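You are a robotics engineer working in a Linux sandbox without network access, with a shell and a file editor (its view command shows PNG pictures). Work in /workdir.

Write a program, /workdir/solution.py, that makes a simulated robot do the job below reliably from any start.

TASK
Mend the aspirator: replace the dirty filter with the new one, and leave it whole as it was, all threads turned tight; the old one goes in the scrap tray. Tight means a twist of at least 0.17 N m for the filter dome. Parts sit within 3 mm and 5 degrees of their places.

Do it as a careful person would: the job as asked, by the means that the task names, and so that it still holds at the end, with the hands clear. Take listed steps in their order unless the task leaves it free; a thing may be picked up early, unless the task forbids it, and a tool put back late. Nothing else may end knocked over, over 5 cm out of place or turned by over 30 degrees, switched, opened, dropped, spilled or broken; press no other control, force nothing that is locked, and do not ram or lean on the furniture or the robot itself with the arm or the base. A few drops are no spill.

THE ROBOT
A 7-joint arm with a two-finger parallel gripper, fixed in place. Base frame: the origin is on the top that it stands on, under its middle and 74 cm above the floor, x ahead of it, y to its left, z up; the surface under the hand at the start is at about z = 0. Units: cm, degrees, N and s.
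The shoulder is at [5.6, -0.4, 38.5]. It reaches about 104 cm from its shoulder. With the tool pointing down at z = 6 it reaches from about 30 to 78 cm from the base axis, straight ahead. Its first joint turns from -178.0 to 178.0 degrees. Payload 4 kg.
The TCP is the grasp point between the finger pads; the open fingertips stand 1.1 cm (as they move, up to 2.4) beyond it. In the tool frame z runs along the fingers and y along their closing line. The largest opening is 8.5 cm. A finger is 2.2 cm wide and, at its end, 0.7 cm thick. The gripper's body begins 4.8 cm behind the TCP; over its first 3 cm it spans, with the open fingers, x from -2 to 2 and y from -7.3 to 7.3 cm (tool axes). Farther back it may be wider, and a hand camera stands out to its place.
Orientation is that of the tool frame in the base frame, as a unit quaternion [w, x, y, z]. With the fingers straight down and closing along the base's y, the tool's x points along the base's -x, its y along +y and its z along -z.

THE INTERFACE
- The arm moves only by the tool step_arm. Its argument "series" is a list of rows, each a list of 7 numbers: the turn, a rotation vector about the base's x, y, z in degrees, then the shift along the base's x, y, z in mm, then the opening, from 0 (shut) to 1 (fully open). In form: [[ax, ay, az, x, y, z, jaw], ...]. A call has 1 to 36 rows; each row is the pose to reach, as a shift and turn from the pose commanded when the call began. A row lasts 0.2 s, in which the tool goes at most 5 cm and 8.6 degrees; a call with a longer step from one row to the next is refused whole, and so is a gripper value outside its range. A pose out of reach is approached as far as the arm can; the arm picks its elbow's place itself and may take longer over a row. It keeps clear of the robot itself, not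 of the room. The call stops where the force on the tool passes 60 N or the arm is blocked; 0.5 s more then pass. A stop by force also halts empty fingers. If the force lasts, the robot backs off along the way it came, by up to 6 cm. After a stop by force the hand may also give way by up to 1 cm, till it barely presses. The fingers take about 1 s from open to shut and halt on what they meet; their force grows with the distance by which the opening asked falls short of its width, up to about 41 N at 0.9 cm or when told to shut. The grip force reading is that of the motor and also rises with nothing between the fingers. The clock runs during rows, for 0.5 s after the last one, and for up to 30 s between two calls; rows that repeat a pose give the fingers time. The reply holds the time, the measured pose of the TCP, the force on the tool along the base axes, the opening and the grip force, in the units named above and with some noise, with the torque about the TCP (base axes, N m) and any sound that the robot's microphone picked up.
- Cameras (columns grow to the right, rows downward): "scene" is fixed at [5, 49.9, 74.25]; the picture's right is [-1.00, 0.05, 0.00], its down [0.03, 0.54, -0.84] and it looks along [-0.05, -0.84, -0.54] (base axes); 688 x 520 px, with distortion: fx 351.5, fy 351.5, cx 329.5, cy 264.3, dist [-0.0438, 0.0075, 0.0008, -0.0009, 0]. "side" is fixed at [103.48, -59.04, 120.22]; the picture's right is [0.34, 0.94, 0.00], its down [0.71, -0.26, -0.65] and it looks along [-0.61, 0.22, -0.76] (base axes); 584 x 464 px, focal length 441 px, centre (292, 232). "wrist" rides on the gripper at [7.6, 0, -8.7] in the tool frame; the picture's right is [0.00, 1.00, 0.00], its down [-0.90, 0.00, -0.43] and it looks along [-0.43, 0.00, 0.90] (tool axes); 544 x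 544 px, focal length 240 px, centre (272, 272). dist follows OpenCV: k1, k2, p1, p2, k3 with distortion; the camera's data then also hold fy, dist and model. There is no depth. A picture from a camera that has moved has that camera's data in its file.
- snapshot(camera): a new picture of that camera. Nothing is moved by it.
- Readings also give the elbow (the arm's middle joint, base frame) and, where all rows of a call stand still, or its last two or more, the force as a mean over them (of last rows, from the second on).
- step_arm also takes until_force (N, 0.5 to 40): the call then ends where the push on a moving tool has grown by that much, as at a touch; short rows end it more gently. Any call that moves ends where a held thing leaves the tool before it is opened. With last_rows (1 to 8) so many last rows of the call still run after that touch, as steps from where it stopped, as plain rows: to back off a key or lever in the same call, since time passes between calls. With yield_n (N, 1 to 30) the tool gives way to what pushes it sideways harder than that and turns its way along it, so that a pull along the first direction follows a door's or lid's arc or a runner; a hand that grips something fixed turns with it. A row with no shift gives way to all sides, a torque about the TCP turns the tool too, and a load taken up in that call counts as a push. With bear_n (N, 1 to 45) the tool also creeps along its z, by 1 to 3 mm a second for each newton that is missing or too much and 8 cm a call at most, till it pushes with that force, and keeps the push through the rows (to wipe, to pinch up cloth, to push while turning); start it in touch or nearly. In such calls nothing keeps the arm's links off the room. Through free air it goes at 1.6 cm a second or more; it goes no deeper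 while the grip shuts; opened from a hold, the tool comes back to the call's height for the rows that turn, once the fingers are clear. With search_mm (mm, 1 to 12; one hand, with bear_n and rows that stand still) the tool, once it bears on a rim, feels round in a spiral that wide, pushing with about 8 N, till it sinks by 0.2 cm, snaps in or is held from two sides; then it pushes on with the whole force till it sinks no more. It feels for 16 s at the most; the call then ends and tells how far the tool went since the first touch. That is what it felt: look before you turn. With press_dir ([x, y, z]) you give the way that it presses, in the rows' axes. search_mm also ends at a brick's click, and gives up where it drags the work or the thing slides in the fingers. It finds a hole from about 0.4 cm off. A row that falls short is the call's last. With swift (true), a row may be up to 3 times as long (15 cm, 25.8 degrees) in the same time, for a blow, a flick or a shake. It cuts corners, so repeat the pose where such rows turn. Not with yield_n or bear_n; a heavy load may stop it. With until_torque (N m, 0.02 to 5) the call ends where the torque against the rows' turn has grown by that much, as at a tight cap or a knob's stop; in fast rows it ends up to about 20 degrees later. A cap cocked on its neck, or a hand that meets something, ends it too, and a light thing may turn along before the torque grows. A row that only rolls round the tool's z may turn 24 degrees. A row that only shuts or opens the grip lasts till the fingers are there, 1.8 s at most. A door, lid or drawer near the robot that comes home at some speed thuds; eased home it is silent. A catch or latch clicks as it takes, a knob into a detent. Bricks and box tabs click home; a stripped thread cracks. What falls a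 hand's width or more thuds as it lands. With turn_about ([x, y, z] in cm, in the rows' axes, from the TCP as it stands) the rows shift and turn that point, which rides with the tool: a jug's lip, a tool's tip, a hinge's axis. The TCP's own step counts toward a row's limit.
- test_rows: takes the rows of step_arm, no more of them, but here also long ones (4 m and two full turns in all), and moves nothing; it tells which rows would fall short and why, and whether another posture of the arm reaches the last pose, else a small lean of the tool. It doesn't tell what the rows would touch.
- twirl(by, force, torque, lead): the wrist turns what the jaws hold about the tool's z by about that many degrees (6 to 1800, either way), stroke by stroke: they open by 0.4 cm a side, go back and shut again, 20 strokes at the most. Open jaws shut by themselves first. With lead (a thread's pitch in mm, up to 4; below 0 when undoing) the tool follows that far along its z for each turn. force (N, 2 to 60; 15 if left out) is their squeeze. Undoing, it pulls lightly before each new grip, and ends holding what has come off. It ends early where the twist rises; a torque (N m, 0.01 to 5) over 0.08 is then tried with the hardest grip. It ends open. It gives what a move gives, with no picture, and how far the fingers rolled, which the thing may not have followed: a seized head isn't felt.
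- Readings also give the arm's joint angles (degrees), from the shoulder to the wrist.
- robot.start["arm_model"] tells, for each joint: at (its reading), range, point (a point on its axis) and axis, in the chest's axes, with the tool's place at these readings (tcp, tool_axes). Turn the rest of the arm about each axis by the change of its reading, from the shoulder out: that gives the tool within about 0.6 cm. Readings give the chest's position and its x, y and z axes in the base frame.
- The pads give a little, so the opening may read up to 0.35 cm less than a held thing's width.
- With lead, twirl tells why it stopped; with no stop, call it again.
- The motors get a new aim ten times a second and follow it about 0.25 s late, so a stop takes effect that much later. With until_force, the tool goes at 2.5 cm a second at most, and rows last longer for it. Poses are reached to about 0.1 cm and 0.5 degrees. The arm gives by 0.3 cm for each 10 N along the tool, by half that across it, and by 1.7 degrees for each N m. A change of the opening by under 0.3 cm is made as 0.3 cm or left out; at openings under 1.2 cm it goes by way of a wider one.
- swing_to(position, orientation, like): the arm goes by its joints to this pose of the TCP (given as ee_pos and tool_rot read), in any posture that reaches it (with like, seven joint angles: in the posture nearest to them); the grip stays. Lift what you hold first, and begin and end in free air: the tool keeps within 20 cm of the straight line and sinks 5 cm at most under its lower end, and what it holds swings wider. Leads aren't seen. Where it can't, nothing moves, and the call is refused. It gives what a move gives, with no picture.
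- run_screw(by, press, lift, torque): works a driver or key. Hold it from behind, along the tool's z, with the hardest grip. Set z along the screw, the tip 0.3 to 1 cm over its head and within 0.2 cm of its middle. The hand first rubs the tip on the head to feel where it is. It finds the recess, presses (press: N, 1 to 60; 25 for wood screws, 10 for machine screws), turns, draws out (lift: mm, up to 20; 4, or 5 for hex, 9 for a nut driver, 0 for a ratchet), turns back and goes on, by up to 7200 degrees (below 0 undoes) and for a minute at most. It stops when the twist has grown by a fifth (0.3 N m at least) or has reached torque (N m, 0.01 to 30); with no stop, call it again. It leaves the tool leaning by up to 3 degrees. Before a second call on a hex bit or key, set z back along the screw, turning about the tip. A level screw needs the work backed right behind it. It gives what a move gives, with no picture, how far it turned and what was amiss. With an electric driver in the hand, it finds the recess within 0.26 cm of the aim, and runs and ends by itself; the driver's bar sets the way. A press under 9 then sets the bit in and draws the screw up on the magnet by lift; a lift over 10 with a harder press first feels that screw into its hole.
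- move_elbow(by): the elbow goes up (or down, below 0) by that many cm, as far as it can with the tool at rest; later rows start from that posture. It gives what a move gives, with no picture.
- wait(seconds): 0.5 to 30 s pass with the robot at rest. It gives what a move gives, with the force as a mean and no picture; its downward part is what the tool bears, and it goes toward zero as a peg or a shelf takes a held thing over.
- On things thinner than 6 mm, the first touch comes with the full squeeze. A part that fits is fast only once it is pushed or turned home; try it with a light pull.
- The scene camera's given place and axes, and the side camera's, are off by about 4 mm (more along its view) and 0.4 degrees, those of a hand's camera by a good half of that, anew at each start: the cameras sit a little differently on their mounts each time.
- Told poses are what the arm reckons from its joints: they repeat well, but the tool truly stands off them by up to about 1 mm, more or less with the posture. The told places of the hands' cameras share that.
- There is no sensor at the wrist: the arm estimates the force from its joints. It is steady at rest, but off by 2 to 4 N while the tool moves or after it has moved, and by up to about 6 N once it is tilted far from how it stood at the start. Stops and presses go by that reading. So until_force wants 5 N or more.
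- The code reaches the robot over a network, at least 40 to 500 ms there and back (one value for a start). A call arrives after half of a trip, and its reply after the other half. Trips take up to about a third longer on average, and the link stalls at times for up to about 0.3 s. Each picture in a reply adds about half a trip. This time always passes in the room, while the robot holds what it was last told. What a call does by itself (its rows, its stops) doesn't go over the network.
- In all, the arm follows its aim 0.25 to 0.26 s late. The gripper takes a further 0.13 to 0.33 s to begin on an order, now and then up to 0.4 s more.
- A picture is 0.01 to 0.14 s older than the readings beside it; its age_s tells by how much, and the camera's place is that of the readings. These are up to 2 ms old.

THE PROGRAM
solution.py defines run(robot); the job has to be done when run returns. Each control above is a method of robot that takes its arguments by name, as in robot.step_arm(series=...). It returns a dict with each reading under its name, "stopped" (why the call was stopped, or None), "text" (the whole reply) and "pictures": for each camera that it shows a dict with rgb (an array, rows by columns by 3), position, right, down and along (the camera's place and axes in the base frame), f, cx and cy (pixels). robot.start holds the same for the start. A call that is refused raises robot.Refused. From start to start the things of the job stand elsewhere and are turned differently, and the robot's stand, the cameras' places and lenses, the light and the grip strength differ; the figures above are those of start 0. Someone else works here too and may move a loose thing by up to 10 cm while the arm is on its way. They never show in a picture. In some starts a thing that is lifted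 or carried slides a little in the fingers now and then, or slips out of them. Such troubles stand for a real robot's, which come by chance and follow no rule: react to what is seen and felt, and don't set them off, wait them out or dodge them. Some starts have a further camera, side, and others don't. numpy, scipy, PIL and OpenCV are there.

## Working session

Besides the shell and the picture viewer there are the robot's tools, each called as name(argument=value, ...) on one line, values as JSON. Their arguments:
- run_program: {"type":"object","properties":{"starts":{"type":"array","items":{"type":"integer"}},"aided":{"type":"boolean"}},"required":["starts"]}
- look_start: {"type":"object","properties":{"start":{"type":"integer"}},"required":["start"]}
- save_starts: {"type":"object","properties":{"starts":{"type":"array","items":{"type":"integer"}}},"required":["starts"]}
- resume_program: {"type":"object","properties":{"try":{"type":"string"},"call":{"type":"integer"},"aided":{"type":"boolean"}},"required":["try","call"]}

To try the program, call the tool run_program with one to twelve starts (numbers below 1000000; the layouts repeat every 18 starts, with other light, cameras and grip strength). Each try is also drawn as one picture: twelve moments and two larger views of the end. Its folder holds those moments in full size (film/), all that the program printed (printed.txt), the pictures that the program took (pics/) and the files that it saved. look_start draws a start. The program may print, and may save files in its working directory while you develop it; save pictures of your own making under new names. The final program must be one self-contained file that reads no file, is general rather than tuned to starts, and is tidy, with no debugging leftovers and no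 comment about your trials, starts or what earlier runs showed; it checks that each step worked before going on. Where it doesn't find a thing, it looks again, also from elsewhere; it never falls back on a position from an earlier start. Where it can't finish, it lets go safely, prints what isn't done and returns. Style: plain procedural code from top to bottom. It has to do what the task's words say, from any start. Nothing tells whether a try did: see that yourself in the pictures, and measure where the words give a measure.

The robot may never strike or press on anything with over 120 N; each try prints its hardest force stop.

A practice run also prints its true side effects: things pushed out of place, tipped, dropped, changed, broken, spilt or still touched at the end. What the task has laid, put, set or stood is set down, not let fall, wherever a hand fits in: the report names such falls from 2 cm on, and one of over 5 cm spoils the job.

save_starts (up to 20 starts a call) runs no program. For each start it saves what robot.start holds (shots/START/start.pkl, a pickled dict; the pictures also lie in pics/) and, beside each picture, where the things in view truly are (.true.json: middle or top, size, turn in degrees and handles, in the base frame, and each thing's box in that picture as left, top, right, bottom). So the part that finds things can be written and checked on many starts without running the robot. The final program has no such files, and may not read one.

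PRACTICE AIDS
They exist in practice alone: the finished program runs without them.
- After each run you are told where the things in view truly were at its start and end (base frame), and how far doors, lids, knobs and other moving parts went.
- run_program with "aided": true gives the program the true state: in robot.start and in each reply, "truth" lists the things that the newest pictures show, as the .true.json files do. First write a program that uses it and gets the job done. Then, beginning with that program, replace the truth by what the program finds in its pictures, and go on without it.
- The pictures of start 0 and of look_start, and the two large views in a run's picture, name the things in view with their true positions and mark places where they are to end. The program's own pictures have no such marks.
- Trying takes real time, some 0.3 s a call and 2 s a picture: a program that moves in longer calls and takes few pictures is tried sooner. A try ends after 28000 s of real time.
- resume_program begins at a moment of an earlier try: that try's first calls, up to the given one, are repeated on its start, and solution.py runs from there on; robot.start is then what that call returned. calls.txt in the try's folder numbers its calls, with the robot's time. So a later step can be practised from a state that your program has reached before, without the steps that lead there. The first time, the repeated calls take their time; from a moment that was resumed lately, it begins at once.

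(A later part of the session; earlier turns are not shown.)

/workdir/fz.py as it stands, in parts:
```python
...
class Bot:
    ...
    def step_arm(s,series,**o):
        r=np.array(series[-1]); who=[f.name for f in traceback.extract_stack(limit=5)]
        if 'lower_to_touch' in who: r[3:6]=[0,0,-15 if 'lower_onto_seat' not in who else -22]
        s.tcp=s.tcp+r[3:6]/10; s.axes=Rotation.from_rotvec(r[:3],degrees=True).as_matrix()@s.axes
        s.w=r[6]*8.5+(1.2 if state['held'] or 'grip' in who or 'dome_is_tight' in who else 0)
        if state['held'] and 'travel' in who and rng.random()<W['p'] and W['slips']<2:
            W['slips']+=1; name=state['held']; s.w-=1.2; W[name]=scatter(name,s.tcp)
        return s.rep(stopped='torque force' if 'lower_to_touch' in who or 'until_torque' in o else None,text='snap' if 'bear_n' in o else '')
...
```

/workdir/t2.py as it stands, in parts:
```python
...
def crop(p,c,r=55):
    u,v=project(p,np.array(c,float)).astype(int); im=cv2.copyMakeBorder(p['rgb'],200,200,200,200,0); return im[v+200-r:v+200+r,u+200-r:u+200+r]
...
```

View /workdir/a.png

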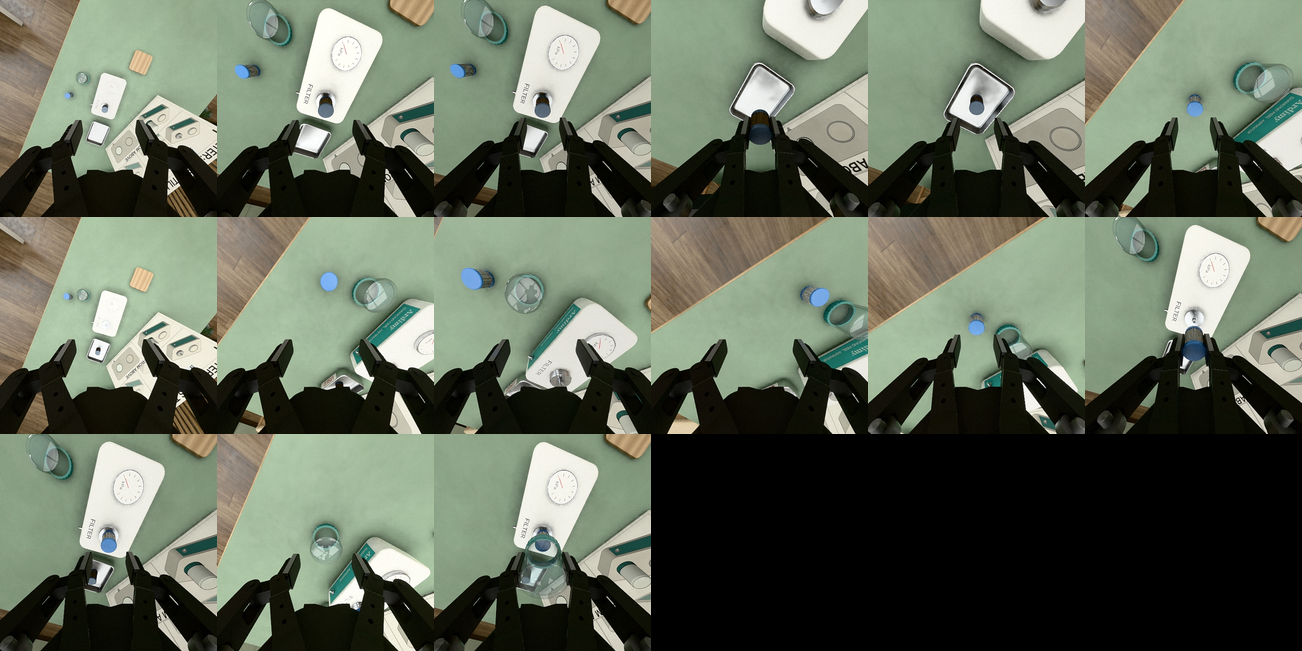

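View /workdir/b.png

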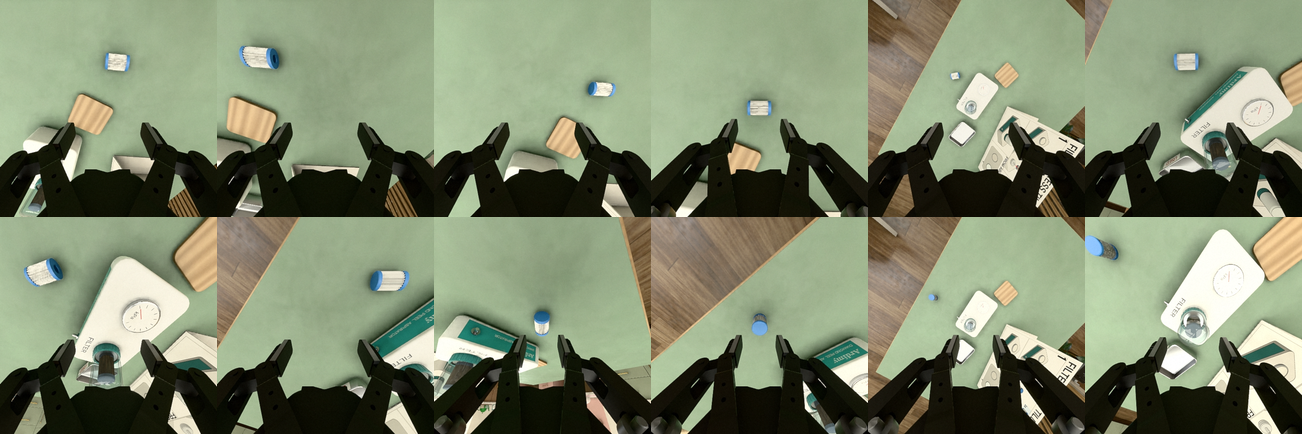

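```bash
cd /workdir; grep -n twirl runs/049_start170/calls.txt runs/049_start168/calls.txt; cat > solution.py <<'E'
import numpy as np
from scipy.spatial.transform import Rotation as R
def yaw(r):
    w,x,y,z=r['tool_rot']; m=R.from_quat([x,y,z,w]).as_matrix(); return np.degrees(np.arctan2(m[1,0],m[0,0]))
def run(robot):
    r0=robot.start
    print('grip',r0['grip_width'],'moment',r0['moment'],'z',r0['ee_pos'][2])
    for k in range(8):
        r=robot.step_arm(series=[[0,0,-0.5,0,0,0,4/8.5]]*3)
        t=-(np.array(r['moment'])-r0['moment'])[2]
        print('turned %.1f deg, twist %.2f N m'%((yaw(r0)-yaw(r)+180)%360-180,-t))
        if abs(t)>0.27: break
    robot.step_arm(series=[[0,0,0,0,0,0,7/8.5]]*2)
    robot.step_arm(series=[[0,0,0,0,0,30*k,7/8.5] for k in (1,2,3,4)])
E
```

```text
runs/049_start170/calls.txt:60:60 184.5 s twirl
runs/049_start170/calls.txt:114:114 374.5 s twirl
runs/049_start168/calls.txt:56:56 179.0 s twirl
runs/049_start168/calls.txt:108:108 362.9 s twirl
```

resume_program(try="049_start168", call=111)

```text
start 168: the program ran to its end; ended at 376 s after 5 calls; force stops 0; side effects: none; picture: runs/050_start168/film.png
truly, at the start (base frame, cm): aspirator middle [6.4, -60.3, 4.2], turned -42.0 degrees; new filter middle [1.1, -36.6, 2.3], turned 21.0 degrees; filter dome middle [10.4, -63.1, 9.1], turned -42.0 degrees; dirty filter middle [10.4, -63.1, 9.1], turned -42.0 degrees; scrap tray top [30.1, -71.0, 0.4], turned -79.0 degrees; filter board middle [-0.4, -39.2, 0.5], turned -39.0 degrees
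truly, at the end (base frame, cm): aspirator middle [6.6, -60.0, 4.2], turned -41.0 degrees; new filter middle [10.6, -62.8, 9.1], turned 113.0 degrees; filter dome middle [10.6, -62.8, 9.1], turned 1.0 degrees; dirty filter middle [30.1, -71.5, 2.5], turned -29.0 degrees; scrap tray top [30.1, -71.0, 0.4], turned -79.0 degrees; scrap tray middle [30.1, -71.0, 1.4], turned -79.0 degrees; filter leaflet middle [34.2, -44.8, 13.3], turned -52.0 degrees; filter board middle [-0.4, -39.2, 0.5], turned -39.0 degrees
grip 5.24 moment [-0.22, -0.17, 0.11] z 10.5
turned 0.0 deg, twist 0.00 N m
turned 0.1 deg, twist 0.24 N m
turned 0.5 deg, twist 0.31 N m
```

resume_program(try="049_start170", call=117)

```text
start 170: the program ran to its end; ended at 388 s after 4 calls; force stops 0; side effects: none; picture: runs/051_start170/film.png
truly, at the start (base frame, cm): aspirator middle [61.5, -8.8, 4.2], turned 136.0 degrees; new filter middle [76.8, -36.0, 1.4], turned 149.0 degrees; filter dome middle [57.6, -5.9, 9.1], turned 136.0 degrees; dirty filter middle [57.6, -5.9, 9.1], turned 136.0 degrees; scrap tray top [41.8, 2.3, 0.4], turned 129.0 degrees; scrap tray middle [41.8, 2.3, 1.4], turned 129.0 degrees; filter leaflet middle [30.2, -21.8, 13.3], turned 149.0 degrees
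truly, at the end (base frame, cm): aspirator middle [61.4, -8.8, 4.2], turned 137.0 degrees; new filter middle [57.4, -6.0, 9.1], turned -178.0 degrees; filter dome middle [57.4, -6.0, 9.1], turned -33.0 degrees; dirty filter middle [41.7, 2.5, 2.5], turned 146.0 degrees; scrap tray top [41.8, 2.3, 0.4], turned 129.0 degrees; scrap tray middle [41.8, 2.3, 1.4], turned 129.0 degrees; filter board middle [68.7, -25.3, 0.5], turned 126.0 degrees; filter leaflet middle [30.2, -21.8, 13.3], turned 149.0 degrees
grip 5.13 moment [-0.35, 0.08, 0.05] z 10.09
turned 0.1 deg, twist 0.25 N m
turned 0.6 deg, twist 0.32 N m
```

```bash
cd /workdir; cp final_f.py solution.py; md5sum solution.py runs/049_start173/solution.py; python -m py_compile solution.py && python lint.py; python - <<'E'
import glob
from PIL import Image
ims=[]
for r in sorted(glob.glob('runs/049_*')):
    f=Image.open(r+'/film.png').convert('RGB'); ims.append(f.crop((760,600,1160,1000)).resize((330,330)))
M=Image.new('RGB',(330*4,330*3))
for k,i in enumerate(ims): M.paste(i,((k%4)*330,(k//4)*330))
M.save('a.png')
E
```

```text
6f77b5b9547f6660377febce61fda5ca  solution.py
6f77b5b9547f6660377febce61fda5ca  runs/049_start173/solution.py
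undefined set()
long lines []
```

View /workdir/a.png

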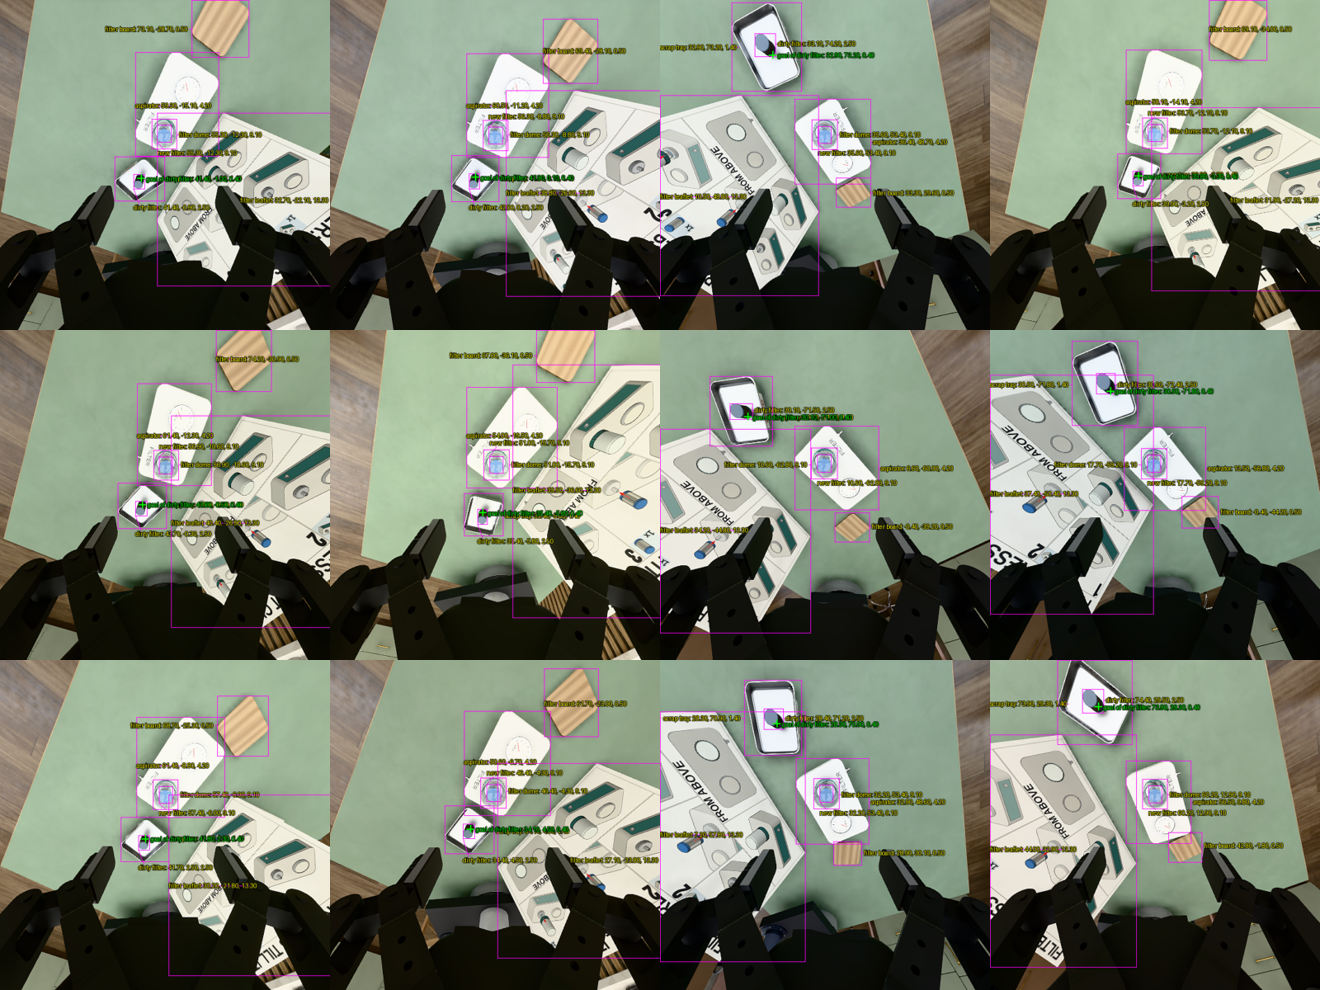

